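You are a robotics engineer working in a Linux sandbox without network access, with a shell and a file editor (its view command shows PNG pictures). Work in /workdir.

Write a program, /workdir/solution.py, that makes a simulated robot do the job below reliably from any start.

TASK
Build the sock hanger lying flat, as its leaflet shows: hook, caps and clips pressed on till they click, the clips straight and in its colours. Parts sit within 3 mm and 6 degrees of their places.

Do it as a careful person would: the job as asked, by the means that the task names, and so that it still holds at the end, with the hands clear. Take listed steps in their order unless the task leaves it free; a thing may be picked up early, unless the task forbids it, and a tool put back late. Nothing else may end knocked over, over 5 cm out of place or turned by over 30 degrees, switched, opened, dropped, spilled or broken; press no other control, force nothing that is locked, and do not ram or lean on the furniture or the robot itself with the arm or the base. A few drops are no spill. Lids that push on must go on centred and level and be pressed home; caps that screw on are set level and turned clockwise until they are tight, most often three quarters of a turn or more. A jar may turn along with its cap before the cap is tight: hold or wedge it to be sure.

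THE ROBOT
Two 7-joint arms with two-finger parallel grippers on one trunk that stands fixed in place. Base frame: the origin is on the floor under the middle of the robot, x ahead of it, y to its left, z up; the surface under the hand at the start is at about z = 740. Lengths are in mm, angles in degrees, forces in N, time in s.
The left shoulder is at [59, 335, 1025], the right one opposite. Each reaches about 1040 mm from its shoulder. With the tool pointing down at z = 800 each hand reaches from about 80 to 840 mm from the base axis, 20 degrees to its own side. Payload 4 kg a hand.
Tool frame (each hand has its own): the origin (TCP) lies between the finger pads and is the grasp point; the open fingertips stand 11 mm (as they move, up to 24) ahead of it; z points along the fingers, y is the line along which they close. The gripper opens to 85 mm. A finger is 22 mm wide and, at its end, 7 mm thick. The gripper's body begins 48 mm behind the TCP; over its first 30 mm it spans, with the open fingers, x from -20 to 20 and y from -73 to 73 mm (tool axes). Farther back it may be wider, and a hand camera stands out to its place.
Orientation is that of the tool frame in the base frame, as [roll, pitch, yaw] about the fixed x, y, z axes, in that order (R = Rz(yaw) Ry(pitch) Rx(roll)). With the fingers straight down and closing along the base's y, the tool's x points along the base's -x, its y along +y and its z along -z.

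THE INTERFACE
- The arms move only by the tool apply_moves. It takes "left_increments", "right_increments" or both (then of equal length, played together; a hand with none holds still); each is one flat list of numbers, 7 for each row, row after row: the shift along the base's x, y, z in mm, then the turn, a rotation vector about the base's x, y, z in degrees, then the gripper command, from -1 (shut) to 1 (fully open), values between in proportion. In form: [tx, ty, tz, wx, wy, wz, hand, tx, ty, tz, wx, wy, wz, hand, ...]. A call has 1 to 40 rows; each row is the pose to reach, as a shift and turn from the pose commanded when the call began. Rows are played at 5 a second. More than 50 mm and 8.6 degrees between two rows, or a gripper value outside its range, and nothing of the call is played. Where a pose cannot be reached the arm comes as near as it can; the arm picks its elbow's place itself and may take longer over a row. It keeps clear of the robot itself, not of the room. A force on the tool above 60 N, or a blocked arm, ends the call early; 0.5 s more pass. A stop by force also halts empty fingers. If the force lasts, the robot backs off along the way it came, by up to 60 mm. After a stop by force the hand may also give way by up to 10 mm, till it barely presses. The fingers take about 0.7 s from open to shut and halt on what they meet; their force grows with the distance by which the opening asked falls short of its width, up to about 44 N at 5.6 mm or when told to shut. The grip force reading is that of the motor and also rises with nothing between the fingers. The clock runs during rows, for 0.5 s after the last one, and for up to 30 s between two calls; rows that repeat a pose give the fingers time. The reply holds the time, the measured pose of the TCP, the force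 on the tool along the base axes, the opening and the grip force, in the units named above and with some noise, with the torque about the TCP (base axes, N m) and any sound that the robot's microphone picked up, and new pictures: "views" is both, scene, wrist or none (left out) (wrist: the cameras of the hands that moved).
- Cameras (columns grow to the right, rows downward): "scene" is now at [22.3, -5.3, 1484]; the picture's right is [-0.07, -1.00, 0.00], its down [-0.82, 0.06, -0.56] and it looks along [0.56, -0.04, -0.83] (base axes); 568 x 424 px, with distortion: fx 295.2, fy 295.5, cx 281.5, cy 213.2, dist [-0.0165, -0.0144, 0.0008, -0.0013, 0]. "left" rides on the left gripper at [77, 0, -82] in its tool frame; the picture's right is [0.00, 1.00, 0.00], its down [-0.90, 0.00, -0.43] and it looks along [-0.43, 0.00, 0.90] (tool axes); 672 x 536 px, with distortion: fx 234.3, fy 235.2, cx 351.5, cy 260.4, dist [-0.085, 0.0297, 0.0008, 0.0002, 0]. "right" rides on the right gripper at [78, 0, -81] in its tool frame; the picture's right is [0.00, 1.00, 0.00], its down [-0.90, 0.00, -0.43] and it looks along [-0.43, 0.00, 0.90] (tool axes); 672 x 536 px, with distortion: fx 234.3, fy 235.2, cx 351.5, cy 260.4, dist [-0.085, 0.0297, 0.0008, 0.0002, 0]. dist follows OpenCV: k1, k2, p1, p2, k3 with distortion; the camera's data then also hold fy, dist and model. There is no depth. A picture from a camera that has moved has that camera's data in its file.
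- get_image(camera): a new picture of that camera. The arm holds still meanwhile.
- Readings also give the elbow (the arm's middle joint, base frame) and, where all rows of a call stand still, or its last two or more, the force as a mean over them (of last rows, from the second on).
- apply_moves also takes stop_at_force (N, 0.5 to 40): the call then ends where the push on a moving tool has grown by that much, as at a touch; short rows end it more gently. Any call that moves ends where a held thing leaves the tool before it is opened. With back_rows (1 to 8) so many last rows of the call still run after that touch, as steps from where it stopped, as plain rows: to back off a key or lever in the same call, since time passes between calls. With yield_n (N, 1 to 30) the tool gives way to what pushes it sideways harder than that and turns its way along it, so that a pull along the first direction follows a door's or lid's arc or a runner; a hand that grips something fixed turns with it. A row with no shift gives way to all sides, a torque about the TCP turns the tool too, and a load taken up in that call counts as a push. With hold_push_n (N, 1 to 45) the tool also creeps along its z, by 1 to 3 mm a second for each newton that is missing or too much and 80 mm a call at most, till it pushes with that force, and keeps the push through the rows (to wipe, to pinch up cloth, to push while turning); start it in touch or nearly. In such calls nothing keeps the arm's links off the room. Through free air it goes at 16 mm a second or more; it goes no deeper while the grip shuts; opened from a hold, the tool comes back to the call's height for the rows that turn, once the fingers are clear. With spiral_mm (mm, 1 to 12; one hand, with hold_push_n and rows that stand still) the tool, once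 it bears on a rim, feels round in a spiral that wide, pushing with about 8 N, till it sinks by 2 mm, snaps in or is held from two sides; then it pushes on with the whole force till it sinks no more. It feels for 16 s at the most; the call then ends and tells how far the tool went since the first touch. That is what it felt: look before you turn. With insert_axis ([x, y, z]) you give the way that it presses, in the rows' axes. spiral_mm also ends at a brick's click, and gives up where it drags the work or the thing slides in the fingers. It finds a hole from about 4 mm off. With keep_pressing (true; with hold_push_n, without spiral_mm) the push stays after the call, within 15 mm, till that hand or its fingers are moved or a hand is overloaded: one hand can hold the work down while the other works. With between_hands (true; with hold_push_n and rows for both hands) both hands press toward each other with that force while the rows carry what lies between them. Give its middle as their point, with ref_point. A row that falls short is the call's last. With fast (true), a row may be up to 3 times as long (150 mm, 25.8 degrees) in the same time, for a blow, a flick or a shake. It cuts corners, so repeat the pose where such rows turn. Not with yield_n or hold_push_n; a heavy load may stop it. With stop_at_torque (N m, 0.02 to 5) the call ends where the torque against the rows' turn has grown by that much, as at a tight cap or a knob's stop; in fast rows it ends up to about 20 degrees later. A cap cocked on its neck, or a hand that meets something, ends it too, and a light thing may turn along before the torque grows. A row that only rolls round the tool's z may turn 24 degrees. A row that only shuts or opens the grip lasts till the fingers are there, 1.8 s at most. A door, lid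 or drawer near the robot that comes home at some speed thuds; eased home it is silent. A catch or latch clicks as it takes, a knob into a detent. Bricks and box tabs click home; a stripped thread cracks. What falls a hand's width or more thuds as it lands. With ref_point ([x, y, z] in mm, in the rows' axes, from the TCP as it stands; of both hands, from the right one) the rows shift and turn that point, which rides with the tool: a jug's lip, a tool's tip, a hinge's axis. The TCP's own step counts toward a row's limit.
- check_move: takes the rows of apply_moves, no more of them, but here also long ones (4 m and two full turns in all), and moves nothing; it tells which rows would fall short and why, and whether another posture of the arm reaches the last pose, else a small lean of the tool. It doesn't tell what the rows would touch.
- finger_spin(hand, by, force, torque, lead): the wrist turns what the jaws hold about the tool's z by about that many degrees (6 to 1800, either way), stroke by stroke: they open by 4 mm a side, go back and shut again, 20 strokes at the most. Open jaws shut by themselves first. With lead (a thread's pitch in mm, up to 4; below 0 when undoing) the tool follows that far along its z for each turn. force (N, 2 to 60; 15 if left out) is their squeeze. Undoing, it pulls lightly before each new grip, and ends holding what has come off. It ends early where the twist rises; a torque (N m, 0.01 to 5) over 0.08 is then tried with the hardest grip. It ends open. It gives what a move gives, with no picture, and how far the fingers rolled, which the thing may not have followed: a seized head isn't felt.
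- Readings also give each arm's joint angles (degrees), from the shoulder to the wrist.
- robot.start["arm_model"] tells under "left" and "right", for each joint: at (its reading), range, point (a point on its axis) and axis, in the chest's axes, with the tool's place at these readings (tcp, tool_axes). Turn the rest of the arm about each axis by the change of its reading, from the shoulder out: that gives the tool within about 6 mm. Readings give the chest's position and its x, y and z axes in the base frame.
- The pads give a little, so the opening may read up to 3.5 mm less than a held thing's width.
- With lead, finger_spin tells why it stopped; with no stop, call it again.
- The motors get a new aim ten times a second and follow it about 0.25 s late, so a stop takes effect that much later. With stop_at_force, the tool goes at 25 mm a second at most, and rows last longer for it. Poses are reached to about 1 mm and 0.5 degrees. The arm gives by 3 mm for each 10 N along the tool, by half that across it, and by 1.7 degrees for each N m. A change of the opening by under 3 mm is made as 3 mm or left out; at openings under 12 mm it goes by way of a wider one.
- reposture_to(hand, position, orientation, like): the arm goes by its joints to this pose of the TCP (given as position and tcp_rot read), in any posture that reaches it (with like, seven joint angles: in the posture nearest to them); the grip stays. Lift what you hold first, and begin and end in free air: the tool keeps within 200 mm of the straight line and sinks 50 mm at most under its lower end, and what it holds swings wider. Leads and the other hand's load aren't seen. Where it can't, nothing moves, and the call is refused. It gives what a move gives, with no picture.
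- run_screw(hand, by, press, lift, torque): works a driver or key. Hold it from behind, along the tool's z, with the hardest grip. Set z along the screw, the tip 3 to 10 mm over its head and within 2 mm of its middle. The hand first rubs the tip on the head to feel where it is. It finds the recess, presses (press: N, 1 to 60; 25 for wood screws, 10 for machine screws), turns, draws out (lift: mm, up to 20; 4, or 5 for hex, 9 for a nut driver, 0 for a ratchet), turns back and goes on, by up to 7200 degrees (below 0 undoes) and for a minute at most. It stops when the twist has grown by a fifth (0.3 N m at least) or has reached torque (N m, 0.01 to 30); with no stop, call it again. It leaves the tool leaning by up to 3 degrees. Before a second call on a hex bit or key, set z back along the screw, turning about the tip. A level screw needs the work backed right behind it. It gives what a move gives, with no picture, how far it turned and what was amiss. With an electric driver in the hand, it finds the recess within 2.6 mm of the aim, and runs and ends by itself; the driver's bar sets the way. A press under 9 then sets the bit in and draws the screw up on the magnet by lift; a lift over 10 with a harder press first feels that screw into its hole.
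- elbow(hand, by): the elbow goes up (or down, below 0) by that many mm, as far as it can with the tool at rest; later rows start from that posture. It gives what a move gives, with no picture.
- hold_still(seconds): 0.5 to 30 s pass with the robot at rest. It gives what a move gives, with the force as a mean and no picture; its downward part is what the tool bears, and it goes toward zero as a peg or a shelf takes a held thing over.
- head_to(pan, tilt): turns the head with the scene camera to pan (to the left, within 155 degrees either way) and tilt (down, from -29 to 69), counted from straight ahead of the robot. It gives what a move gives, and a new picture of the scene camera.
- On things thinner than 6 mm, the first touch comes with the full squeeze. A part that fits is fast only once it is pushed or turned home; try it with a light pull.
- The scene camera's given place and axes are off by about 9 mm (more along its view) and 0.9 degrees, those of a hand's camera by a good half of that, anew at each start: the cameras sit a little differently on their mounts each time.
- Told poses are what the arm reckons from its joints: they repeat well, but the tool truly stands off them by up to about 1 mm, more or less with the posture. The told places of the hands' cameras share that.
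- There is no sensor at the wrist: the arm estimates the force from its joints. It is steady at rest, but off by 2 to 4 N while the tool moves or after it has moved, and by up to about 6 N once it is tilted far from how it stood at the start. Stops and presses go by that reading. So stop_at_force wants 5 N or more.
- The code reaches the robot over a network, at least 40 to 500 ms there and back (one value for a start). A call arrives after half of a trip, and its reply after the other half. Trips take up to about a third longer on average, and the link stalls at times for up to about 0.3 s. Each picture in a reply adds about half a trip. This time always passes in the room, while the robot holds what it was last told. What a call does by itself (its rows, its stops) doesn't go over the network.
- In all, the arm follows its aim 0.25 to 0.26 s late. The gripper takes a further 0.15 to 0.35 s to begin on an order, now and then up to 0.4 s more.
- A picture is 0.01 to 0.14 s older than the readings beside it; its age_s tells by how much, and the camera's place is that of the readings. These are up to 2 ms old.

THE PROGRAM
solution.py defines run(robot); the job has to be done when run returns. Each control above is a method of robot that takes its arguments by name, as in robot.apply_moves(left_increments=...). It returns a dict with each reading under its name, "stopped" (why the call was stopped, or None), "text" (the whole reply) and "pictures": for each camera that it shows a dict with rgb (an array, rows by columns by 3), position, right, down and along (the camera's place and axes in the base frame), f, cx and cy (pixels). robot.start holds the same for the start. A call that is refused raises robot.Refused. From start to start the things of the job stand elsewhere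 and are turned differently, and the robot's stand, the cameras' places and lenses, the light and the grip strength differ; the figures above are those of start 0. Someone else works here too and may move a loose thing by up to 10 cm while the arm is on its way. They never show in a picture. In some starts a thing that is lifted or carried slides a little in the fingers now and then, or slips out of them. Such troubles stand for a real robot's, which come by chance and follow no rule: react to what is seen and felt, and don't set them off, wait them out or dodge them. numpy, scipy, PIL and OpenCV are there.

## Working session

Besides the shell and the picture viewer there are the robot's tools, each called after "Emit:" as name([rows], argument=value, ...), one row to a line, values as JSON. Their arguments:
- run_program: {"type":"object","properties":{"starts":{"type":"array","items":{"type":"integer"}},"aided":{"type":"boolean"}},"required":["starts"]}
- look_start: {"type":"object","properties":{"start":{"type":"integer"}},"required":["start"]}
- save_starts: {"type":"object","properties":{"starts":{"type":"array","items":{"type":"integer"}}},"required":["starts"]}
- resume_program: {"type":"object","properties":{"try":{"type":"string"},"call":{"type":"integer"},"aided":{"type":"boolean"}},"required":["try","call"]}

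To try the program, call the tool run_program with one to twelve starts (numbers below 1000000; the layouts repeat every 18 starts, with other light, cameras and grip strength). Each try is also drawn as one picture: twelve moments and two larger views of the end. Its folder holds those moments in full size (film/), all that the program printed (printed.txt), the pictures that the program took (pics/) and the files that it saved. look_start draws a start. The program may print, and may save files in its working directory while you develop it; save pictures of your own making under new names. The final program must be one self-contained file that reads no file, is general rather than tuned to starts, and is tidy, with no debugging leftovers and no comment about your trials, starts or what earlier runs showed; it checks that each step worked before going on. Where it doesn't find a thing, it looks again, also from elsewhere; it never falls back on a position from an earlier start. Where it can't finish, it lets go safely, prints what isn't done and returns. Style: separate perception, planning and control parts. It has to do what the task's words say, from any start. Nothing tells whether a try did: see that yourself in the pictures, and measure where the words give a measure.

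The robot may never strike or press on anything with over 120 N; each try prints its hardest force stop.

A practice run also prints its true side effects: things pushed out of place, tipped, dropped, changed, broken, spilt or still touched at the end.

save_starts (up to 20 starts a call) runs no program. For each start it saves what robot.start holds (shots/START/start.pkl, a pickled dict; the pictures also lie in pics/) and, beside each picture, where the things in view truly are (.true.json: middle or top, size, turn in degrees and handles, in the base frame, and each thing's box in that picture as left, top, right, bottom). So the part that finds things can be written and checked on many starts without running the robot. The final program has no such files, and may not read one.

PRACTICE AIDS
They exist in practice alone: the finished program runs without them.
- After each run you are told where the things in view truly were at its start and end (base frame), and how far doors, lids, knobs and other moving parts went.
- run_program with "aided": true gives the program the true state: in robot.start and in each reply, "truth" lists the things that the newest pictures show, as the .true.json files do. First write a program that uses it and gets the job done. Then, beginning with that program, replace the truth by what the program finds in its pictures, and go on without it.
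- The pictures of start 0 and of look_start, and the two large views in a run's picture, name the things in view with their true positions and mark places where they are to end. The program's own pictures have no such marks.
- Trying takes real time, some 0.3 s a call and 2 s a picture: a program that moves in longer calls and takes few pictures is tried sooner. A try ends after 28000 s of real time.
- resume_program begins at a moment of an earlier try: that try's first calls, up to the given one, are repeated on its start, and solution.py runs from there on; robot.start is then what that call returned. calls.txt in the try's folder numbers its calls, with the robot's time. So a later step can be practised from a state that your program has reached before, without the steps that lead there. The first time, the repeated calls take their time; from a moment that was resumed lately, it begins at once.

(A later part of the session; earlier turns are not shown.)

View /workdir/runs/036_start67/film.png

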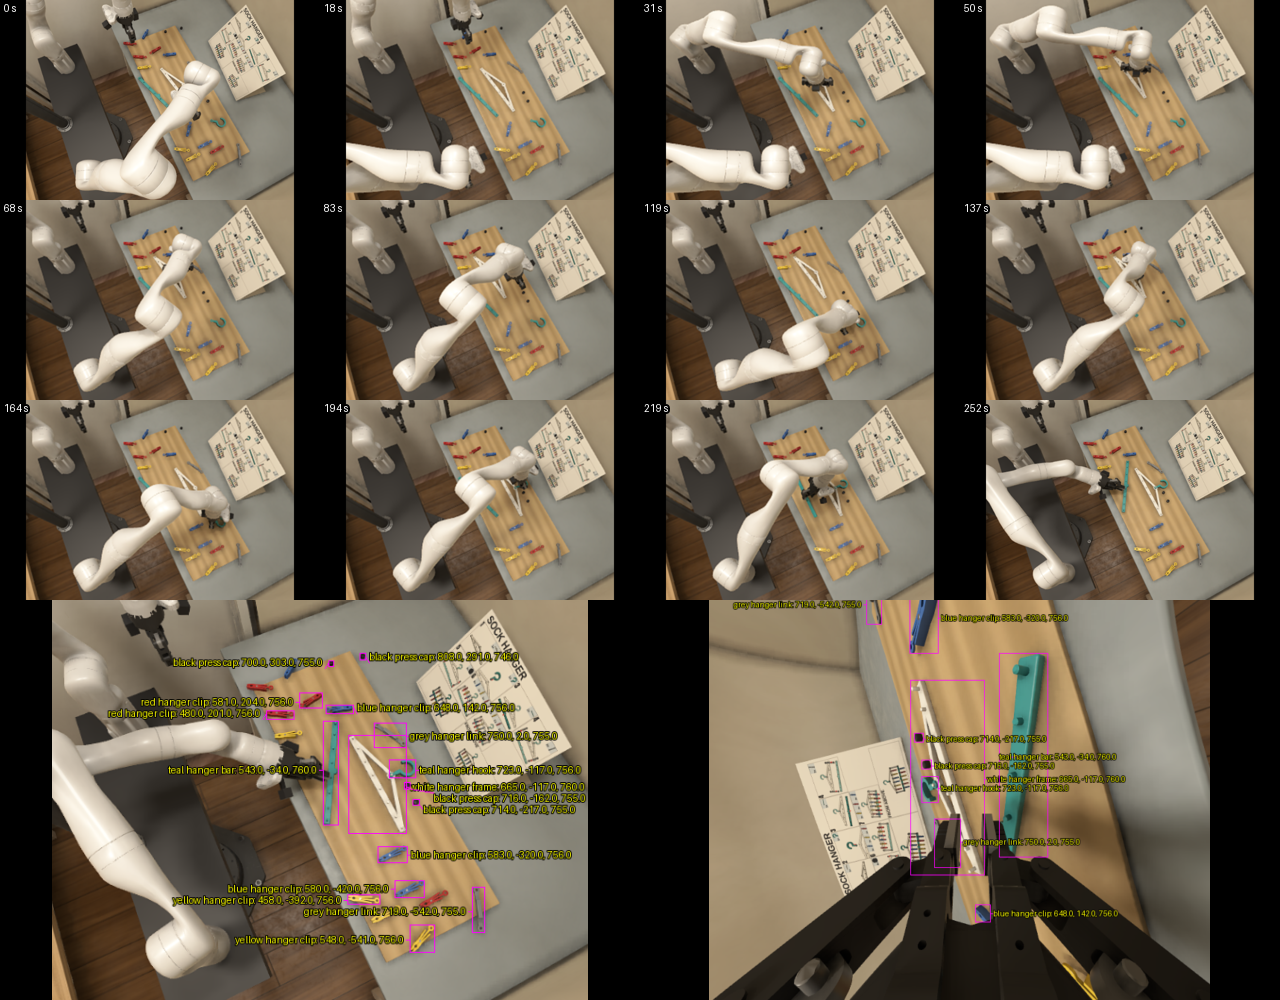

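```bash
cd /workdir && ls && wc -l src/*.py && cat src/00_head.py src/10_parts.py src/40_kinematics.py src/44_plan.py
```

```text
ba.py
base.py
build.sh
cal0.pkl
cam.py
data
dev.py
dev_data.py
ed.py
ex
kin_test.py
lg
ortho.py
pics
rs.py
runs
shots
show_true.py
sm
solution.py
src
src_bak1
src_bak2
start0
t_bar.py
t_cal.py
t_cap.py
t_cap2.py
t_col.py
t_comp.py
t_crop.py
t_crop2.py
t_find.py
t_heldlink.py
t_lay2.py
t_layout.py
t_leaf.py
t_link.py
t_lk.py
t_lk_data.py
t_ov.py
t_ov2.py
t_plan.py
t_shape.py
t_sim.py
t_stem.py
t_tmp.py
t_tmp2.py
t_track.py
tx
v
wrap
    93 src/00_head.py
   200 src/10_parts.py
   257 src/20_view.py
   149 src/24_layout.py
   274 src/26_find.py
   216 src/30_scene.py
   228 src/40_kinematics.py
   518 src/44_plan.py
   155 src/60_arm.py
   179 src/62_scout.py
   284 src/64_handler.py
   144 src/70_job.py
  2697 total
"""Builds the sock hanger that the leaflet shows, with the two hand cameras as the only eyes.

Lengths are in mm, angles in degrees, forces in N. A pose is a 4 x 4 matrix.
"""
import itertools
from dataclasses import dataclass, field, replace
from functools import cached_property, lru_cache

import cv2
import numpy as np
from scipy.spatial import ConvexHull, cKDTree
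from scipy.spatial.transform import Rotation


# ======================================================================================
# Geometry
# ======================================================================================

SIDES = ('left', 'right')
UP = np.array([0.0, 0.0, 1.0])


def shift(x=0.0, y=0.0, z=0.0):
    pose = np.eye(4)
    pose[:3, 3] = x, y, z
    return pose


def turn(x=0.0, y=0.0, z=0.0):
    """The pose that turns by a rotation vector."""
    pose = np.eye(4)
    pose[:3, :3] = cv2.Rodrigues(np.radians([x, y, z]).astype(float))[0]
    return pose


def rotation_vector(pose):
    return Rotation.from_matrix(pose[:3, :3]).as_rotvec(degrees=True)


def inverse(pose):
    return np.linalg.inv(pose)


def apply(pose, points):
    return np.asarray(points, float) @ pose[:3, :3].T + pose[:3, 3]


def place_of(pose):
    return pose[:3, 3].copy()


def at_height(pose, z):
    return shift(z=z - pose[2, 3]) @ pose


def turned_about(pose, point, vector):
    return shift(*point) @ turn(*vector) @ shift(*-np.asarray(point)) @ pose


def halfway(first, second):
    middle = (place_of(first) + place_of(second)) / 2
    return turned_about(shift(*middle - place_of(first)) @ first, middle, rotation_vector(second @ inverse(first)) / 2)


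def heading(pose):
    """The turn of a pose about the vertical, whatever its tilt."""
    return np.degrees(np.arctan2(pose[1, 0] - pose[0, 1], pose[0, 0] + pose[1, 1]))


def slope(pose):
    """How far a pose's z leans from the vertical."""
    return np.degrees(np.arccos(np.clip(pose[2, 2], -1.0, 1.0)))


def wrap(angle):
    return (angle + 180.0) % 360.0 - 180.0


def distance(a, b):
    """The level distance between two poses."""
    return float(np.hypot(*(a[:2, 3] - b[:2, 3])))


DOWN = turn(x=180)


def tool_axes(yaw=0.0, pitch=0.0, roll=0.0):
    """Fingers down, the camera toward yaw; pitch leans the fingertips toward the camera's side."""
    return turn(z=yaw) @ turn(y=-pitch) @ turn(x=roll) @ DOWN


class Trouble(Exception):
    """A step did not go as planned."""


# ======================================================================================
# The kit. A part's x points toward the hook's end of the finished hanger, its z up from
# its underside. A shape is a list of convex solids, each given by its corners.
# ======================================================================================

def prism(outline, bottom, top):
    return [np.array([[x, y, z] for z in {bottom, top} for x, y in outline], float)]


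def box(x0, x1, y0, y1, bottom, top):
    return prism(list(itertools.product((x0, x1), (y0, y1))), bottom, top)


def arc(x, y, radius, angles):
    return [(x + radius * np.cos(a), y + radius * np.sin(a)) for a in np.radians(angles)]


def disc(x, y, radius, bottom, top):
    return prism(arc(x, y, radius, np.arange(0, 360, 15)), bottom, top)


def ring(x, y, inner, outer, bottom, top, first=0.0, last=360.0):
    angles = np.linspace(first, last, 19)
    return [prism(arc(x, y, inner, pair) + arc(x, y, outer, pair), bottom, top)[0]
            for pair in zip(angles, angles[1:])]


def beam(start, end, width, bottom, top):
    """A straight strip in short lengths, so that it can bend with the lens."""
    start, end = np.array(start, float), np.array(end, float)
    length = np.linalg.norm(end - start)
    across = np.array([start[1] - end[1], end[0] - start[0]]) * width / 2 / length
    stations = np.linspace(start, end, int(length // 25) + 2)
    return [prism([a - across, a + across, b - across, b + across], bottom, top)[0]
            for a, b in zip(stations, stations[1:])]


def mirrored(shape):
    return shape + [solid * [1, -1, 1] for solid in shape]


RAIL_WIDTH, RAIL_HEIGHT = 18.0, 10.0
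CLIP_PINS = np.linspace(115, -115, 6)  # along a rail, from left to right
END_PINS = (150.0, -150.0)
SHORT_PIN_TOP, END_PIN_TOP = 18.0, 23.0
APEX = 48.0
RAIL_SPACING = 96.0
FRAME_ON_BOARD = 30.0  # ahead of the board's middle: there the whole hanger lies on the board
CAP_SEAT = 15.0
CLIP_COLOURS = ('red', 'yellow', 'blue')


def rail(bottom):
    return beam((0, -160), (0, 160), RAIL_WIDTH, bottom, RAIL_HEIGHT)


def triangle(bottom):
    struts = mirrored(beam((2.4, 148), (48.15, 8), 11.65, bottom, RAIL_HEIGHT))
    return rail(bottom) + struts + disc(APEX, 0, 12, bottom, RAIL_HEIGHT)


RAIL_PINS = ([disc(0, y, 3, RAIL_HEIGHT, SHORT_PIN_TOP)[0] for y in CLIP_PINS]
             + [disc(0, y, 3, RAIL_HEIGHT, END_PIN_TOP)[0] for y in END_PINS])
BARE_PIN = disc(0, 0, 3, -0.5, END_PIN_TOP - CAP_SEAT)  # what a link leaves free, in the axes of the cap's seat
FACES = {'frame': triangle(RAIL_HEIGHT), 'bar': rail(RAIL_HEIGHT) + disc(9, 0, 9, RAIL_HEIGHT, RAIL_HEIGHT)}
FACE_SEEMS_LOWER = 0.85  # than it is, since its lit edges are rounded
SHAPES = {
    'frame': triangle(0) + RAIL_PINS + disc(APEX, 0, 3, RAIL_HEIGHT, SHORT_PIN_TOP),
    'bar': rail(0) + disc(9, 0, 9, 0, RAIL_HEIGHT) + RAIL_PINS,
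    'hook': (ring(0, 0, 3.4, 7.5, 10, 14) + box(5, 15, -4, 4, 10, 14) + box(14.5, 33, -6, 6, 0, 14)
             + ring(52, 0, 17.7, 25.8, 0, 14, -180, 100)),
    'link': (ring(48, 0, 3.4, 9, 0, 4.5) + ring(-48, 0, 3.4, 9, 0, 4.5) + beam((-43, 0), (43, 0), 12, 0, 4.5)
             + box(-24, 24, -6, 6, 4.5, 13)),
    'clip': (ring(0, 0, 3.4, 7.5, 10, 14) + box(-44, -5, -2.2, 2.2, 10, 14)
             + prism([(-75, -5.3), (-75, 5.3), (-60.5, -7.9), (-60.5, 7.9), (-44, -7.2), (-44, 7.2)], 0, 14)
             + mirrored(prism([(-44, 2.2), (-44, 7.2), (-13, 5.4), (-13, 9.3)], 0, 14))),
    'cap': [np.vstack(disc(0, 0, 8, 0, 9.8) + disc(0, 0, 6.2, 11.5, 11.5) + disc(0, 0, 3, 12, 12))],
}
HULLS = {kind: (corners := np.vstack(shape))[ConvexHull(corners).vertices] for kind, shape in SHAPES.items()}
MIDDLES = {'frame': (10, 0, 5), 'bar': (0, 0, 5), 'hook': (44, 0, 7), 'link': (0, 0, 5),
           'clip': (-42, 0, 7), 'cap': (0, 0, 6)}
RESTS = {  # the turns after which a part lies still; the first is the right way up
    'frame': [turn()],
    'bar': [turn(), turn(y=90), turn(y=-90), turn(y=41) @ turn(x=180)],
    'hook': [turn(), turn(x=180)],
    'link': [turn(), turn(x=111), turn(x=180)],
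    'clip': [turn(), turn(x=90), turn(x=-90), turn(x=180)],
    'cap': [turn(), turn(y=90), turn(y=180)],
}


def cloud(shape, step=1.5):
    """Points along the edges and across the faces of a shape."""
    points = []
    for solid in shape:
        for a, b in itertools.combinations(solid, 2):
            points.append(np.linspace(a, b, int(np.linalg.norm(b - a) / step) + 2))
    points = np.vstack(points)
    return points[np.unique(np.round(points / step), axis=0, return_index=True)[1]]


CLOUDS = {kind: cloud(shape) for kind, shape in SHAPES.items()}


def lying(kind, rest, x, y, yaw, level):
    """The pose of a part that lies on a level surface with its middle over x, y."""
    pose = turn(z=yaw) @ RESTS[kind][rest] @ shift(*-np.array(MIDDLES[kind], float))
    return shift(x, y, level - apply(pose, HULLS[kind])[:, 2].min()) @ pose


@dataclass(eq=False)
class Part:
    kind: str
    colour: str
    pose: np.ndarray
    rest: int = 0  # which of RESTS it lies in
    score: float = 0.0  # how well it matched the picture
    handled: int = 0  # how often it was taken up
    failures: int = 0  # how often something went wrong with it
    misses: int = 0  # how often the fingers failed to take it as it lies now
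    nudges: int = 0  # how often it was slid along to make room for them
    slot: 'Slot' = None  # the one on whose pin it was put
    doubted: bool = False  # it may not lie as it seems to, so it is laid down afresh before it is mounted

    @property
    def middle(self):
        return apply(self.pose, MIDDLES[self.kind])

    @property
    def lean(self):
        """Its pose without the turn of its rest."""
        return self.pose @ inverse(RESTS[self.kind][self.rest])

    @property
    def yaw(self):
        return heading(self.lean)

    @property
    def hemmed_in(self):
        """Whether the fingers have shown that they don't get at it as it lies."""
        return self.misses >= 2

    @property
    def name(self):
        return f'{self.colour} {self.kind}'


@dataclass(eq=False)
class Slot:
    """A part's place in the finished hanger."""
    kind: str
    colour: str
    base: str  # what it sits on
    seat: np.ndarray  # its pose in the axes of that
    name: str
    filled: bool = False
    askew: float = 0.0  # by how much its hook or clip was seen to have swung about the pin
    turns: int = 0  # how often its part was turned straight


def building_steps(frame_colours, bar_colours):
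    """The leaflet's steps in their order, each as the slots that it fills."""
    ends = list(zip(SIDES, END_PINS))
    return [
        [Slot('frame', 'white', 'board', shift(FRAME_ON_BOARD), 'the frame')],
        [Slot('hook', 'teal', 'frame', shift(APEX), 'the hook')],
        [Slot('bar', 'teal', 'frame', shift(-RAIL_SPACING), 'the bar')],
        [Slot('link', 'grey', 'frame', shift(-RAIL_SPACING / 2, y, RAIL_HEIGHT), f'the {side} link')
         for side, y in ends],
        [Slot('cap', 'black', base, shift(0, y, CAP_SEAT), f"the {base}'s {side} cap")
         for base in ('frame', 'bar') for side, y in ends],
        *([Slot('clip', colour, base, shift(0, y), f"the {base}'s clip {number}")
           for number, (colour, y) in enumerate(zip(colours, CLIP_PINS), 1)]
          for base, colours in (('frame', frame_colours), ('bar', bar_colours)))]


BOARD_DEPTH, BOARD_WIDTH, BOARD_THICKNESS = 340.0, 880.0, 9.0
BOARD = [box(x, x + 34, y, y + 40, 0, 0)[0] for x in np.arange(-170, 170, 34) for y in np.arange(-440, 440, 40)]
TABLE_HEIGHT, TABLE_WIDTH = 740.0, 1240.0
LEAFLET_WIDTH, LEAFLET_HEIGHT, LEAFLET_LEAN = 420.0, 297.0, 30.0
FULL_OPENING = 85.0


def finger_reach(width):
    """How far the fingertips stand ahead of the grasp point."""
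    return 24 - 57 + np.sqrt(57 ** 2 - (width / 2 - 6) ** 2)


def hand_shape(width):
    """The gripper as its own camera sees it."""
    half, tip = width / 2, finger_reach(width)
    finger = (box(-11, 11, half, half + 7.5, tip - 38, tip)
              + [np.array([[x, y, z] for x in (-12, 12)
                           for y, z in ((half + 2, tip - 18), (half + 9, tip - 18), (half + 2, tip - 45),
                                        (half + 30, tip - 45), (half + 30, tip - 56))])]
              + [np.array([[x, y, z] for x in (-20, 20)
                           for y, z in ((half, tip - 41), (half + 32, tip - 48), (6, -85), (75, -85))])])
    return mirrored(finger) + box(-20, 20, -40, 40, -85, -47)


# ======================================================================================
# Planning: the arm's reach and the room
# ======================================================================================

CAMERA_IN_TOOL = np.array([77.0, 0.0, -82.0])
WRIST_IN_TOOL = np.array([0.0, 0.0, -310.0])
HAND_BALLS = np.array([  # x, y, z in the tool frame and radius
    [0, 0, 5, 22], [0, 30, -20, 22], [0, -30, -20, 22], [0, 52, -60, 23], [0, -52, -60, 23],
    [0, 0, -90, 42], [77, 0, -92, 34], [0, 0, -150, 48], [0, 0, -230, 48], [0, 0, -310, 55]], float)
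ELBOW_RADIUS = 80.0
JOINT_MARGIN = np.array([8.0, 6.0, 8.0, 3.0, 8.0, 4.0, 8.0])
LEAST_ELBOW_BEND, LEAST_WRIST_BEND = 18.0, 14.0
JOINT_STIFFNESS = np.array([930.0] * 4 + [415.0] * 3)  # N m per radian
GIVE_ALONG, GIVE_ACROSS, GIVE_AROUND = 0.32, 0.06, 1.2  # of the hand itself: mm per N, and degrees per N m
ROW_SHIFT, ROW_TURN = 45.0, 8.0


class Kinematics:
    """One arm's joints, and how they move when the tool is led along a path."""

    def __init__(self, start, side):
        model, chest = start['arm_model'][side], np.array(start['chest position'])
        self.zero = np.array(model['at'], float)
        self.points = np.array(model['point']) + chest
        self.axes = np.array(model['axis']) / np.linalg.norm(model['axis'], axis=1)[:, None]
        self.cross = np.array([np.cross(np.eye(3), axis) for axis in self.axes])
        self.tool = shift(*(np.array(model['tcp']) + chest))
        self.tool[:3, :3] = Rotation.from_matrix(np.array(model['tool_axes']).T).as_matrix()
        limits = np.array(model['range'])
        self.low, self.high = limits[:, 0] + JOINT_MARGIN, limits[:, 1] - JOINT_MARGIN
        self.low[3], self.low[5] = LEAST_ELBOW_BEND, LEAST_WRIST_BEND
        self.shoulder = self.points[1]

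    def forward(self, joints):
        """The tool's pose, a point on each joint's axis, and the Jacobian (m and rad)."""
        angles = np.radians(joints - self.zero)[:, None, None]
        turns = np.eye(3) + np.sin(angles) * self.cross + (1 - np.cos(angles)) * self.cross @ self.cross
        pose, points, axes = np.eye(4), np.empty((7, 3)), np.empty((7, 3))
        for i, (point, rotation) in enumerate(zip(self.points, turns)):
            points[i], axes[i] = pose[:3, :3] @ point + pose[:3, 3], pose[:3, :3] @ self.axes[i]
            pose[:3, :3] = pose[:3, :3] @ rotation
            pose[:3, 3] = points[i] - pose[:3, :3] @ point
        pose = pose @ self.tool
        return pose, points, np.vstack([np.cross(axes, pose[:3, 3] - points).T / 1000, axes.T])

    def follow(self, joints, goal):
        """The joints after the least motion that brings the tool to a near pose, or None."""
        for _ in range(8):
            pose, _, jacobian = self.forward(joints)
            twist = goal[:3, :3] @ pose[:3, :3].T
            error = np.r_[(goal[:3, 3] - pose[:3, 3]) / 1000, (twist - twist.T)[[2, 0, 1], [1, 2, 0]] / 2]
            if np.abs(error).max() < 1e-3:
                return joints
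            step = np.linalg.solve(jacobian @ jacobian.T + 1e-5 * np.eye(6), error)
            joints = joints + np.degrees(jacobian.T @ step)
        return None

    def give(self, joints, lever):
        """The shift and turn that have to be asked of the tool for each newton of push down at a lever."""
< truncated lines 421-855 >
..., relief, handling):
    """All grasps by which a part can be handled so, the best first."""
    kind, rolls, rated = part.kind, {handling.roll, -handling.roll}, []
    for pose, (rank, station) in itertools.product(alike_poses(part), enumerate(handling.stations)):
        yaw = replace(part, pose=pose).yaw + (90 if kind in FACES else 0)
        axes = shift(*apply(pose, [*station, MIDDLES[kind][2]])) @ turn(z=yaw)
        points = apply(inverse(axes) @ pose, CLOUDS[kind])
        points = points[(np.abs(points[:, 0]) < 10) & (np.abs(points[:, 1]) < 28)]
        width = float(np.ptp(points[:, 1]))
        middle = apply(axes, [0, (points[:, 1].min() + points[:, 1].max()) / 2, 0])
        bottom, top = axes[2, 3] + points[:, 2].min(), axes[2, 3] + points[:, 2].max()
        for (order, (flip, pitch)), lean in itertools.product(enumerate(handling.leans), rolls):
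            centred = fingers_on((*middle[:2], 0), pitch, width, yaw + flip, lean)
            slant, held = abs(centred[2, 1]) / 2, squared(pose, middle, centred[:3, 1])
            for left, right in GRASP_GAPS:
                tool = shift(*axes[:3, 1] * (left - right) / 2) @ centred
                room = min(headroom(relief, tool, hand_points(width, width + gap, 1.5)) + slant * (gap - SNUG_GAP)
                           for gap in (left + right, SNUG_GAP))
                height = max(handling.clearance - room, bottom + handling.height)
                if top - height < max(3.5, 2 + slant * width):
                    continue
                grasp = Grasp(part, shift(z=height) @ tool, inverse(shift(z=height) @ centred) @ held,
                              width, width + left + right, handling)
                drop = apply(let_go_at(grasp, handling.attitude, 0.0), HULLS[kind])[:, 2].min()
                if drop < 8:
                    rated.append((4 * max(0.0, 7 - top + height) + 15 / left + 15 / right + rank + order / 4 + drop
                                  + abs(wrap(yaw + flip)) / 90, grasp))
    return [grasp for _, grasp in sorted(rated, key=lambda pair: pair[0])]


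def lies_sideways(tool):
    """Whether one finger is under what the hand holds."""
    return abs(tool[2, 1]) > 0.5


def let_go_at(grasp, pose, level):
    """A held part's pose, raised or lowered till it or the hand just meets a level.

    The fingers need room to open, unless one lies under the part: that one stays down, and only the other gives way.
    """
    tool = pose @ inverse(grasp.grip)
    gap, room = (0, 0) if lies_sideways(tool) else (grasp.handling.gap, 1)
    hand = apply(tool, hand_points(grasp.width, grasp.width + gap))
    return shift(z=level - min(apply(pose, HULLS[grasp.part.kind])[:, 2].min(), hand[:, 2].min() - room)) @ pose


class Planner:
    """Chooses the next part, the arm and the grasp, and where the part goes."""
    PLACE_TOLERANCE = {'frame': (12.0, 4.0), 'bar': (3.0, 0.8)}

    def __init__(self, scene, reaches):
        self.scene, self.reaches = scene, reaches
        self.site = None  # to which the frame is to go, with all that is on it

    def in_place(self, rail, slack=1.0):
        """Whether the frame or the bar lies well enough for the next step."""
        offset = self.scene.offset(rail)
        far, askew = slack * np.array(self.PLACE_TOLERANCE[rail.kind])
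        return rail.rest == 0 and np.hypot(*offset[:2, 3]) < far and abs(heading(offset)) < askew

    def strayed_rails(self):
        """The frame or the bar if it has left its place before a link holds them together."""
        return [rail for rail in self.scene.rails if not self.scene.linked and not self.in_place(rail, 2.5)]

    def link_to_turn(self, slack):
        """The link by which the bar is to be brought square, or None. The one that has swung outward has more room."""
        scene = self.scene
        links = [slot for slot in scene.slots if slot.kind == 'link' and not scene.lacks('link')
                 and slot.turns < MOST_TURNS and abs(scene.askew(slot)) > slack * STRAIGHT['link']]
        return min(links, key=lambda slot: (slot.turns // 2, scene.askew(slot) * slot.seat[1, 3]), default=None)

    def resting_place(self, grasp, side):
        """Where to lay a held part down, out of the way if that can be."""
        for keep_free in ([] if grasp.part.kind in FACES else self.scene.planned(self.site), []):
            target = self.free_spot(grasp, side, keep_free)
            if target is not None:
                return target
        raise Trouble(f'there is no room for the {grasp.part.name}')

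    def loose_in_turn(self):
        return sorted(self.scene.loose, key=lambda part: (part.failures, part not in self.scene.fresh))

    def next_plan(self, slots, side):
        """What to do next toward filling the slots, or None if no part for them is known or can be taken."""
        scene, sides, loose = self.scene, both_sides(side), self.loose_in_turn()
        plan = self.make_room(sides)
        if plan:
            return plan
        pairs = [(part, slot) for part in loose for slot in slots if part.name == f'{slot.colour} {slot.kind}']
        for _, equals in itertools.groupby(pairs, key=lambda pair: pair[0].failures):
            equals = sorted(equals, key=lambda pair: (
                pair[0] not in scene.fresh, nearer_side(pair[0].middle) != side,
                np.linalg.norm(pair[0].middle - place_of(scene.place(pair[1])))))
            for plan_for, (part, slot) in itertools.product((self.direct, self.by_way_of_the_board), equals):
                plan = plan_for(part, slot, sides)
                if plan:
                    return plan
        return next(filter(None, (self.nudge(part, sides) for part, _ in pairs)), None)

    def make_room(self, sides):
        """A plan that clears the hanger's site, or else takes the hanger to a better one; None if there is no need."""
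        scene, stuck = self.scene, []
        for _ in range(4):
            planned = scene.planned(self.site)
            zone = scene.relief(planned)
            intruders = [part for part in self.loose_in_turn() if self.intrudes(part, zone)]
            for part in intruders:
                plan = self.transfer(part, sides, planned) or self.nudge(part, sides)
                if plan:
                    return plan
            if scene.lacks('cap') or not intruders and self.site is None and self.is_backed(zone):
                return None
            if not intruders and self.site is not None and (plan := self.removal(sides)):
                return plan
            stuck += intruders
            self.site = self.better_site(stuck)
        self.site = None
        return None

    def intrudes(self, part, zone):
        """Whether a part lies where the hanger is to be, and isn't about to go into it."""
        awaited = part.kind in FACES or part is self.scene.passed_on and self.site is None
        return not awaited and part.failures < 6 and zone.crowds(part)

    def is_backed(self, relief):
        """Whether the board lies under all the pins on which a clip is still to be pressed."""
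        return all(relief.beyond_board(place_of(self.scene.place(slot))) < -8 for slot in self.scene.missing('clip'))

    def better_site(self, stuck):
        """A site on the board that is well away from the stuck parts, and from as many others as can be."""
        scene = self.scene
        middle = scene.place(scene.slot_of('frame'))
        work, zone = scene.relief(scene.built()), scene.relief(scene.planned(middle))
        stuck = stuck + list(filter(work.crowds, scene.loose))

        def cost(aside):
            back = middle @ shift(0, -aside) @ inverse(middle)
            gaps = {part: zone.space(apply(back @ part.pose, CLOUDS[part.kind][::5])).min() for part in scene.loose}
            return (abs(aside) + 60 * sum(gap < ROOM_ROUND_WORK for gap in gaps.values())
                    + 30 * sum(max(0, 3 * ROOM_ROUND_WORK - gaps[part]) for part in stuck))

        return middle @ shift(0, min(range(-260, 261, 20), key=cost))

    def removal(self, sides):
        scene = self.scene
        motion = self.site @ inverse(scene.frame.pose)
        relief = scene.relief([part for part in scene.others(None) if part is not scene.bar])
        for grasp, side in itertools.product(any_grasps(scene.bar, relief, carrying(scene.bar))[:40], sides):
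            if all(self.reaches[side].allows(tool, REMOVAL_HEIGHT) for tool in (grasp.tool, motion @ grasp.tool)):
                return Removal(side, grasp, motion)
        return None

    def direct(self, part, slot, sides):
        """A plan that takes a part straight to its slot."""
        scene, place = self.scene, self.scene.place(slot)
        relief = scene.obstacles(part)
        if part.rest or part.hemmed_in:
            return None
        if slot.kind in FACES:
            for grasp, side in itertools.product(any_grasps(part, relief, carrying(part))[:40], sides):
                target = let_go_at(grasp, place, scene.level)
                if self.reaches[side].allows(grasp.tool) and self.reaches[side].allows(target @ inverse(grasp.grip)):
                    return Plan(side, grasp, target=target)
            return None
        uncertain = part.kind == 'link' and not relief.bears(part)
        if slope(part.lean) > 3 or uncertain or part.doubted:
            return None
        for pitches, side in itertools.product((MOUNT_PITCHES[:3], MOUNT_PITCHES[3:]), sides):
            reach = self.reaches[side]
            for pitch in pitches:
                grip = inverse(mount_hold(slot.kind, pitch))
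                if reach.allows(place @ inverse(grip), 15) and reach.allows(hover_pose(slot, place) @ inverse(grip), 25):
                    for grasp in mount_grasps(part, pitch, relief):
                        if reach.allows(grasp.tool):
                            return Plan(side, grasp, slot)
        return None

    def by_way_of_the_board(self, part, slot, sides):
        """A plan that lays a part down where and how it is easier to take for its slot."""
        place = self.scene.place(slot)
        next_side = nearer_side(place_of(place))
        keep_free = [] if slot.kind == 'bar' else [Part(slot.kind, slot.colour, place)]
        return self.transfer(part, both_sides(next_side), keep_free, next_side)

    def nudge(self, part, sides):
        """A plan that slides a part to where the fingers have more room."""
        relief, points = self.scene.obstacles(part), apply(part.pose, CLOUDS[part.kind])
        shifts = TopView((0, 0, 0), (24, 24), 4).points.reshape(-1, 3)
        ways = points[::7] + np.array([0, 0.3, 0.6, 1.0])[:, None, None, None] * shifts[:, None]
        from_edge = relief.beyond_board(ways) * np.sign(relief.beyond_board(part.middle))
        spaces = np.clip(np.minimum(relief.space(ways), from_edge), 0, 14)
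        blocked = (spaces[1:] == 0).mean(2).max(0) > (spaces[0] == 0).mean() + 0.03
        gains = (spaces[1:] - spaces[0]).mean((0, 2)) * ~blocked * relief.on_table(ways[-1]).all(1)
        if gains.max() < 1.5 or part.nudges >= MOST_NUDGES:
            return None
        stroke, yaw = shifts[np.argmax(gains)], part.yaw + (90 if part.kind in FACES else 0)
        stations = np.roll(STATIONS[part.kind], part.nudges + 1, 0)
        for station, (flip, pitch), side in itertools.product(stations, either_way((0, 12, 24, -12, 36)), sides):
            x, y, _ = apply(part.pose, [*station, MIDDLES[part.kind][2]])
            top = points[np.hypot(*(points[:, :2] - (x, y)).T) < 12, 2].max()
            tool = fingers_on((x, y, top), pitch, 0, yaw + flip)
            if all(headroom(relief, pose, hand_points(0, 0)) > -1 and self.reaches[side].allows(pose)
                   for pose in (tool, shift(*stroke) @ tool)):
                return Nudge(side, part, tool, stroke)
        return None

    def transfer(self, part, sides, keep_free, next_side=None):
        if part.hemmed_in:
            return None
        relief = self.scene.obstacles(part)
        ways = [TIPPINGS[part.kind, part.rest]] if part.rest else []
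        ways += [replace(carrying(part), roll=roll, clearance=clearance) for roll, clearance in GRASP_ROLLS]
        for handling in ways:
            grasps = any_grasps(part, relief, handling)
            for some, side in itertools.product((grasps[:12], grasps[12:]), sides):
                for grasp in itertools.islice((grasp for grasp in some if self.reaches[side].allows(grasp.tool)), 6):
                    target = self.free_spot(grasp, side, keep_free, next_side)
                    if target is not None:
                        return Plan(side, grasp, target=target)
        return None

    def free_spot(self, grasp, side, keep_free, next_side=None):
        """The pose in which to let a held part go on the board, well within the reach of the arm that takes it next."""
        scene, part, handling, options = self.scene, grasp.part, grasp.handling, []
        giver, taker = self.reaches[side], self.reaches[next_side or side]
        standing, reserved = scene.obstacles(part), scene.obstacles(part, keep_free)
        spots = apply(scene.board, TopView((0, 0, 0), (156, 420), 12).points.reshape(-1, 3))
        spots = spots[reserved.space(spots) > 16]
        for yaw in heading(scene.board) + np.arange(-180, 180, 30):
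            pose = let_go_at(grasp, turn(z=yaw) @ handling.attitude, 0.0)
            landed = replace(part, pose=handling.landing(part.kind, pose, 0.0), rest=handling.rest)
            pose, landed.pose = (shift(*-landed.middle[:2]) @ each for each in (pose, landed.pose))
            tool, again = pose @ inverse(grasp.grip), next_hold(landed)
            footprint = spots[:, None] + apply(landed.pose, CLOUDS[part.kind][::40])
            hand = apply(tool, hand_points(grasp.width, grasp.width + handling.gap))
            hand = spots[:, None] + np.vstack([hand[hand[:, 2] < 30][::3], place_of(tool)])
            space = np.minimum(reserved.space(footprint).min(1), standing.space(hand).min(1) + 7)
            wrists = spots + apply(tool, WRIST_IN_TOOL)
            cost = (4 * np.maximum(0, 26 - space) + 0.5 * giver.strain(wrists)
                    + taker.strain(spots + apply(again, WRIST_IN_TOOL))
                    + 0.15 * abs(yaw) + 0.04 * np.linalg.norm(spots - part.middle, axis=1))
            usable = ((space > 12) & (standing.beyond_board(footprint).max(1) < -8)
                      & (giver.stretch(wrists) < Reach.LONGEST - 8))
            options += [(cost[i], shift(*spots[i]), pose, again)
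                        for i in np.argsort(cost + 1e6 * ~usable)[[0, 8, 40, 120]] if usable[i]]
        options.sort(key=lambda option: option[0])
        for takers in ([taker], [giver], []):
            for _, spot, pose, again in options:
                if giver.allows(spot @ pose @ inverse(grasp.grip)) and all(arm.allows(spot @ again) for arm in takers):
                    return spot @ pose
        return None
```

```bash
cd /workdir && cat src/60_arm.py
```

```text
# ======================================================================================
# Control: one arm
# ======================================================================================

PRESS_FORCES, TOUCH_FORCE, LET_UP_FORCE = (32, 45), 8, 2


class Arm:
    """Moves one arm, and keeps track of what it reads and holds."""

    def __init__(self, robot, side):
        self.robot, self.side, self.camera = robot, side, Camera()
        self.kinematics = Kinematics(robot.start, side)
        self.reach = Reach(self.kinematics, side)
        self.clicked, self.grasp = False, None
        self.read(robot.start)
        self.aim, self.opening = self.pose, FULL_OPENING

    def read(self, reply):
        self.pose = shift(*reply[self.side + '_position'])
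        self.pose[:3, :3] = Rotation.from_euler('xyz', reply[self.side + '_tcp_rot'], degrees=True).as_matrix()
        self.joints = np.array(reply[self.side + '_joint angles'], float)
        self.width = reply[self.side + '_width']
        self.clicked |= any(sound in str(reply.get('heard')) for sound in ('snap', 'click'))

    @property
    def held(self):
        """The part in the fingers, where it is now."""
        return self.grasp and replace(self.grasp.part, pose=self.pose @ self.grasp.grip)

    def look(self):
        return View(self.robot.get_image(camera=self.side)['pictures'][self.side], self.camera, self.pose, self.width)

    def play(self, poses, **options):
        """Plays poses as rows. Returns why the arm stopped early, or None."""
        grip = float(np.clip(2 * self.opening / FULL_OPENING - 1, -1, 1))
        stopped = None
        while poses and not stopped:
            rows = []
            for pose in poses[:40]:
                twist = rotation_vector(pose @ inverse(self.aim))
                if rows and np.linalg.norm(twist) > 165:
                    break
                rows.append([*(pose[:3, 3] - self.aim[:3, 3]), *twist, grip])
            reply = self.robot.apply_moves(**{self.side + '_increments': np.ravel(rows).tolist()}, **options)
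            self.read(reply)
            self.aim, poses = poses[len(rows) - 1], poses[len(rows):]
            stopped = reply['stopped'] or ('out of reach' if 'out of reach' in reply['text'] else None)
        # The next rows count from here, which makes up for the arm's steady lag but not for its scatter.
        self.aim = self.pose if stopped or 'hold_push_n' in options else halfway(self.aim, self.pose)
        return stopped

    def rows(self, goals, row_shift=ROW_SHIFT):
        """Poses through the goals; the arm dwells at each, so that it cuts no corner."""
        poses, joints = [self.aim], self.joints
        for goal in goals:
            leg = self.kinematics.path(joints, poses[-1], goal, row_shift)
            poses += leg + [goal] * (1 if goal is goals[-1] else 2)
            for pose in leg if goal is not goals[-1] else ():
                followed = self.kinematics.follow(joints, pose)
                joints = joints if followed is None else followed
        return poses[1:]

    def check(self, stopped):
        if self.grasp and not self.grasp.holds(self.width):
            raise Trouble(f'the {self.grasp.part.name} has slipped out of the fingers')
        if stopped:
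            raise Trouble(f'the {self.side} arm was stopped: {stopped}')

    def move(self, *goals, row_shift=ROW_SHIFT):
        """Goes straight through the goals in free air."""
        self.check(self.play(self.rows(goals, row_shift)))

    def try_going(self, *goals, then=()):
        """Goes to the goals by a way that leaves the arm able to go on. Returns whether there is one."""
        load = apply(self.grasp.grip, HULLS[self.grasp.part.kind][::4]) if self.grasp else np.zeros((0, 3))
        route = self.reach.route(self.joints, list(goals), list(then), load)
        for posture, leg in route or ():
            if posture is not None:
                angles = Rotation.from_matrix(self.pose[:3, :3]).as_euler('xyz', degrees=True)
                self.read(self.robot.reposture_to(hand=self.side, position=self.pose[:3, 3].tolist(),
                                                  orientation=angles.tolist(), like=posture.tolist()))
                self.aim = self.pose
            self.move(*leg)
        return route is not None

    def go(self, *goals, then=()):
        if not self.try_going(*goals, then=then):
            raise Trouble(f'the {self.side} arm finds no way')

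    def raised(self, pose, level):
        """A pose, lifted till the hand and its load are clear of all that lies on the board."""
        points = hand_points(0, FULL_OPENING)
        if self.grasp:
            points = np.vstack([points, apply(self.grasp.grip, HULLS[self.grasp.part.kind])])
        return shift(z=max(0.0, level + CARRY_HEIGHT - apply(pose, points)[:, 2].min())) @ pose

    def set_opening(self, opening):
        self.opening = opening
        self.play([self.aim])

    def settle(self, goal):
        """Goes to a near pose, and once more from a little higher if it wasn't reached closely."""
        self.move(goal, row_shift=12)
        if distance(self.pose, goal) > 0.6:
            self.move(shift(z=4) @ goal, goal)

    def lower(self, goal, row_shift):
        """Goes toward a goal till something is touched. Returns how far above the goal the hand stays."""
        stopped = self.play(self.rows([goal], row_shift), stop_at_force=TOUCH_FORCE)
        self.check(None if stopped and 'force' in stopped else stopped)
        return self.pose[2, 3] - goal[2, 3]

    def press(self, point):
        """Pushes straight down at a point that the hand is touching, harder till it clicks, and lets up.

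        The arm bends aside under the load, so it is led against that bend: else it would drag the work along.
        """
        travel, twist = self.kinematics.give(self.joints, point - place_of(self.pose))
        axis, load = travel / np.linalg.norm(travel), TOUCH_FORCE / 2
        for force in (*PRESS_FORCES, LET_UP_FORCE):
            if self.clicked and force > load:
                continue
            turns = np.outer(np.minimum(np.arange(1, 9) / 4, 1), twist * (force - load) / -axis[2])
            poses = [turned_about(self.aim, place_of(self.aim), vector) for vector in turns]
            if self.play(poses, hold_push_n=force, insert_axis=axis.tolist()):
                return
            load = force


class Arms:
    """The two arms: one works while the other is parked."""

    def __init__(self, robot):
        self.both = {side: Arm(robot, side) for side in SIDES}
        self.working = self.both['right']

    def __iter__(self):
        """The working arm, then the other."""
        return iter(sorted(self.both.values(), key=lambda arm: arm is not self.working))

    def set_room(self, **changes):
        for arm in self:
            arm.reach.set_room(**changes)

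    def park(self):
        self.working.go(self.working.reach.parking)

    def use(self, side):
        if side != self.working.side:
            self.park()
            self.working = self.both[side]
        return self.working
```

```bash
cd /workdir && sed -n 55,230p src/40_kinematics.py
```

```text
                return joints
            step = np.linalg.solve(jacobian @ jacobian.T + 1e-5 * np.eye(6), error)
            joints = joints + np.degrees(jacobian.T @ step)
        return None

    def give(self, joints, lever):
        """The shift and turn that have to be asked of the tool for each newton of push down at a lever."""
        pose, _, jacobian = self.forward(joints)
        torque, along = np.cross(lever / 1000, -UP), -pose[2, 2] * pose[:3, 2]
        motion = jacobian @ (jacobian.T @ np.r_[-UP, torque] / JOINT_STIFFNESS)
        return (motion[:3] * 1000 + GIVE_ALONG * along - GIVE_ACROSS * (UP + along),
                np.degrees(motion[3:]) + GIVE_AROUND * torque)

    def swivel(self, joints):
        """How far the elbow has swung to the left of its highest place."""
        points = self.forward(joints)[1]
        reach = points[5] - points[1]
        left = np.cross(UP, reach)
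        top = np.cross(reach, left)
        elbow = points[3] - points[1]
        return np.degrees(np.arctan2(elbow @ left / np.linalg.norm(left), elbow @ top / np.linalg.norm(top)))

    def with_swivel(self, joints, swivel):
        """The joints that hold the tool still while the elbow swings to this angle, or None."""
        pose = self.forward(joints)[0]
        for _ in range(30):
            now = self.swivel(joints)
            if abs(swivel - now) < 1:
                return joints
            idle = np.linalg.svd(self.forward(joints)[2])[2][-1]
            step = (swivel - now) / (self.swivel(joints + idle) - now)
            joints = self.follow(joints + idle * np.clip(step, -10, 10), pose)
            if joints is None:
                break
        return None

    def path(self, joints, start, goal, row_shift=ROW_SHIFT):
        """Evenly spaced poses to the goal, turning the way round that the wrist allows."""
        yaws = [heading(pose @ DOWN) for pose in (start, goal)]
        tilts = [rotation_vector(turn(z=-yaw) @ pose @ DOWN) for yaw, pose in zip(yaws, (start, goal))]
        reaches = [apply(pose, WRIST_IN_TOOL) - self.shoulder for pose in (start, goal)]
        swing = wrap(np.degrees(np.arctan2(reaches[1][1], reaches[1][0]) - np.arctan2(reaches[0][1], reaches[0][0])))
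        sense = -np.sign(self.axes[6] @ self.tool[:3, 2])
        spin = wrap(yaws[1] - yaws[0])
        if abs(spin) > 20:
            spin = min((spin - 360, spin, spin + 360), key=lambda s: abs(joints[6] + sense * (s - swing)))
        travel = goal[:3, 3] - start[:3, 3]
        count = int(np.ceil(max(1, np.linalg.norm(travel) / row_shift,
                                (abs(spin) + np.linalg.norm(tilts[1] - tilts[0])) / ROW_TURN)))
        return [shift(*(start[:3, 3] + s * travel)) @ turn(z=yaws[0] + s * spin)
                @ turn(*(tilts[0] + s * (tilts[1] - tilts[0]))) @ DOWN for s in np.arange(1, count + 1) / count]

    def rehearse(self, joints, goals, room, spare=0.0):
        """The joints after passing through the goals, or None if a limit or the room is in the way."""
        pose = self.forward(joints)[0]
        low, high = np.minimum(self.low + spare, joints - 2), np.maximum(self.high - spare, joints + 2)
        least = min(spare, self.clearance(joints, room) - 2)
        for goal in goals:
            for pose in self.path(joints, pose, goal):
                joints = self.follow(joints, pose)
                if joints is None or np.any(joints < low) or np.any(joints > high):
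                    return None
                if self.clearance(joints, room) < least:
                    return None
        return joints

    def clearance(self, joints, room):
        pose, points, _ = self.forward(joints)
        balls = np.vstack([np.c_[apply(pose, HAND_BALLS[:, :3]), HAND_BALLS[:, 3]],
                           np.c_[[(points[3] + points[5]) / 2, points[3]], [ELBOW_RADIUS] * 2],
                           np.c_[apply(pose, room.load), np.zeros(len(room.load))]])
        return room.clearance(balls[:, :3], balls[:, 3])


@dataclass
class Room:
    """What an arm has to keep clear of: the walls at the table's sides, the leaflet and the other hand."""
    middle: float = 0.0
    half_width: float = 500.0
    leaflet: np.ndarray = None  # the middle of its lower edge; x points to its back, y along the edge
    leaflet_width: float = TABLE_WIDTH
    other_hand: np.ndarray = None
    load: np.ndarray = field(default_factory=lambda: np.zeros((0, 3)))  # points of a held part, in the tool frame

    def clearance(self, centres, radii):
        gaps = self.half_width - np.abs(centres[:, 1] - self.middle)
        if self.other_hand is not None:
            apart = centres - self.other_hand
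            gaps = np.minimum(gaps, np.linalg.norm(np.c_[apart[:, :2], np.minimum(apart[:, 2], 0)], axis=1) - 110)
        if self.leaflet is not None:
            x, y, z = apply(inverse(self.leaflet), centres).T
            lean = np.radians(LEAFLET_LEAN)
            outside = np.array([z * np.sin(lean) - x * np.cos(lean), np.abs(y) - self.leaflet_width / 2,
                                z - LEAFLET_HEIGHT * np.cos(lean)])
            gaps = np.minimum(gaps, np.linalg.norm(np.maximum(outside, 0), axis=0))
        return float((gaps - radii).min() - 6)


class Reach:
    """Finds the ways by which one arm gets to poses."""
    SWING_HEIGHT = 880.0  # the elbow is swung only with the hand this high
    LONGEST, EASY = 718.0, (460.0, 650.0)  # distances from the shoulder to the wrist

    def __init__(self, kinematics, side):
        self.kinematics, self.outward = kinematics, 1 if side == 'left' else -1
        self.room, self.known = Room(), {}
        self.neutral = shift(500, 260 * self.outward, self.SWING_HEIGHT) @ tool_axes(0, 0)
        joints = kinematics.zero
        for pose in kinematics.path(joints, kinematics.tool, self.neutral):
            joints = kinematics.with_swivel(kinematics.follow(joints, pose), 0)
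        self.postures = [kinematics.with_swivel(joints, swivel) for swivel in (0, 15, -15)]

    @property
    def parking(self):
        """Where the hand waits while the other works."""
        aside = min(400, self.outward * self.room.middle + self.room.half_width - 140)
        return shift(250, self.outward * aside, 1000) @ tool_axes(0, 0)

    def set_room(self, **changes):
        self.room, self.known = replace(self.room, **changes), {}

    def stretch(self, wrists):
        return np.linalg.norm(wrists - self.kinematics.shoulder, axis=-1)

    def strain(self, wrists):
        """How far wrist places lie outside the easy range."""
        stretch = self.stretch(wrists)
        return np.maximum(0, np.maximum(self.EASY[0] - stretch, stretch - self.EASY[1]))

    def allows(self, pose, rise=50.0):
        """Whether the hand can come down to a pose from above."""
        if self.stretch(apply(pose, WRIST_IN_TOOL)) > self.LONGEST:
            return False
        key = (*np.round(pose[:3, 3] / 3), *np.round(pose[:3, :3] * 40).ravel(), rise)
            self.known[key] = any(self.kinematics.rehearse(joints, [shift(z=rise) @ pose, pose], self.room, 4) is not None
                                  for joints in self.postures)

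    def route(self, joints, goals, then, load):
        """Legs to the goals, from which the arm can then go on, or None.

        A leg is a list of poses, and the joints to which the elbow is swung before it or None.
        """
        kinematics, room = self.kinematics, replace(self.room, load=load)

        def onward(joints, legs, swivels):
            for swivel in swivels:
                start = joints if swivel is None else kinematics.with_swivel(joints, swivel)
                if start is None or kinematics.clearance(start, room) < min(0, kinematics.clearance(joints, room)):
                    continue
                end = kinematics.rehearse(start, legs[0] + (then if len(legs) == 1 else []), room)
                if end is None or swivel is None and len(legs) == 1 and abs(kinematics.swivel(end)) > 30:
                    continue
                rest = onward(end, legs[1:], (None, 0, 15, -15, 30, -30)) if len(legs) > 1 else []
                if rest is not None:
                    return [(None if swivel is None else start, legs[0])] + rest
            return None

        pose = kinematics.forward(joints)[0]
        high = at_height(pose, max(pose[2, 3], self.SWING_HEIGHT))
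        for legs in ([goals], [[high], goals], [[self.neutral], goals], [[high], [self.neutral], goals]):
            route = onward(joints, legs, [None])
            if route:
                return route
        return None

    def viewpoints(self, point, gap, yaw, pitch, roll=0.0, ray=-27.0):
        """Poses from which the camera sees a point from that far, along a ray that many degrees off the fingers."""
        outward = np.r_[(point - self.kinematics.shoulder)[:2], 0]
        for lean in (0, 10, -10, 20, -20, 30):
            axes = turn(*np.cross(outward, UP) * lean / np.linalg.norm(outward)) @ tool_axes(yaw, pitch, roll)
            sight = CAMERA_IN_TOOL + gap * np.array([np.sin(np.radians(ray)), 0, np.cos(np.radians(ray))])
            yield shift(*(point - apply(axes, sight))) @ axes
```

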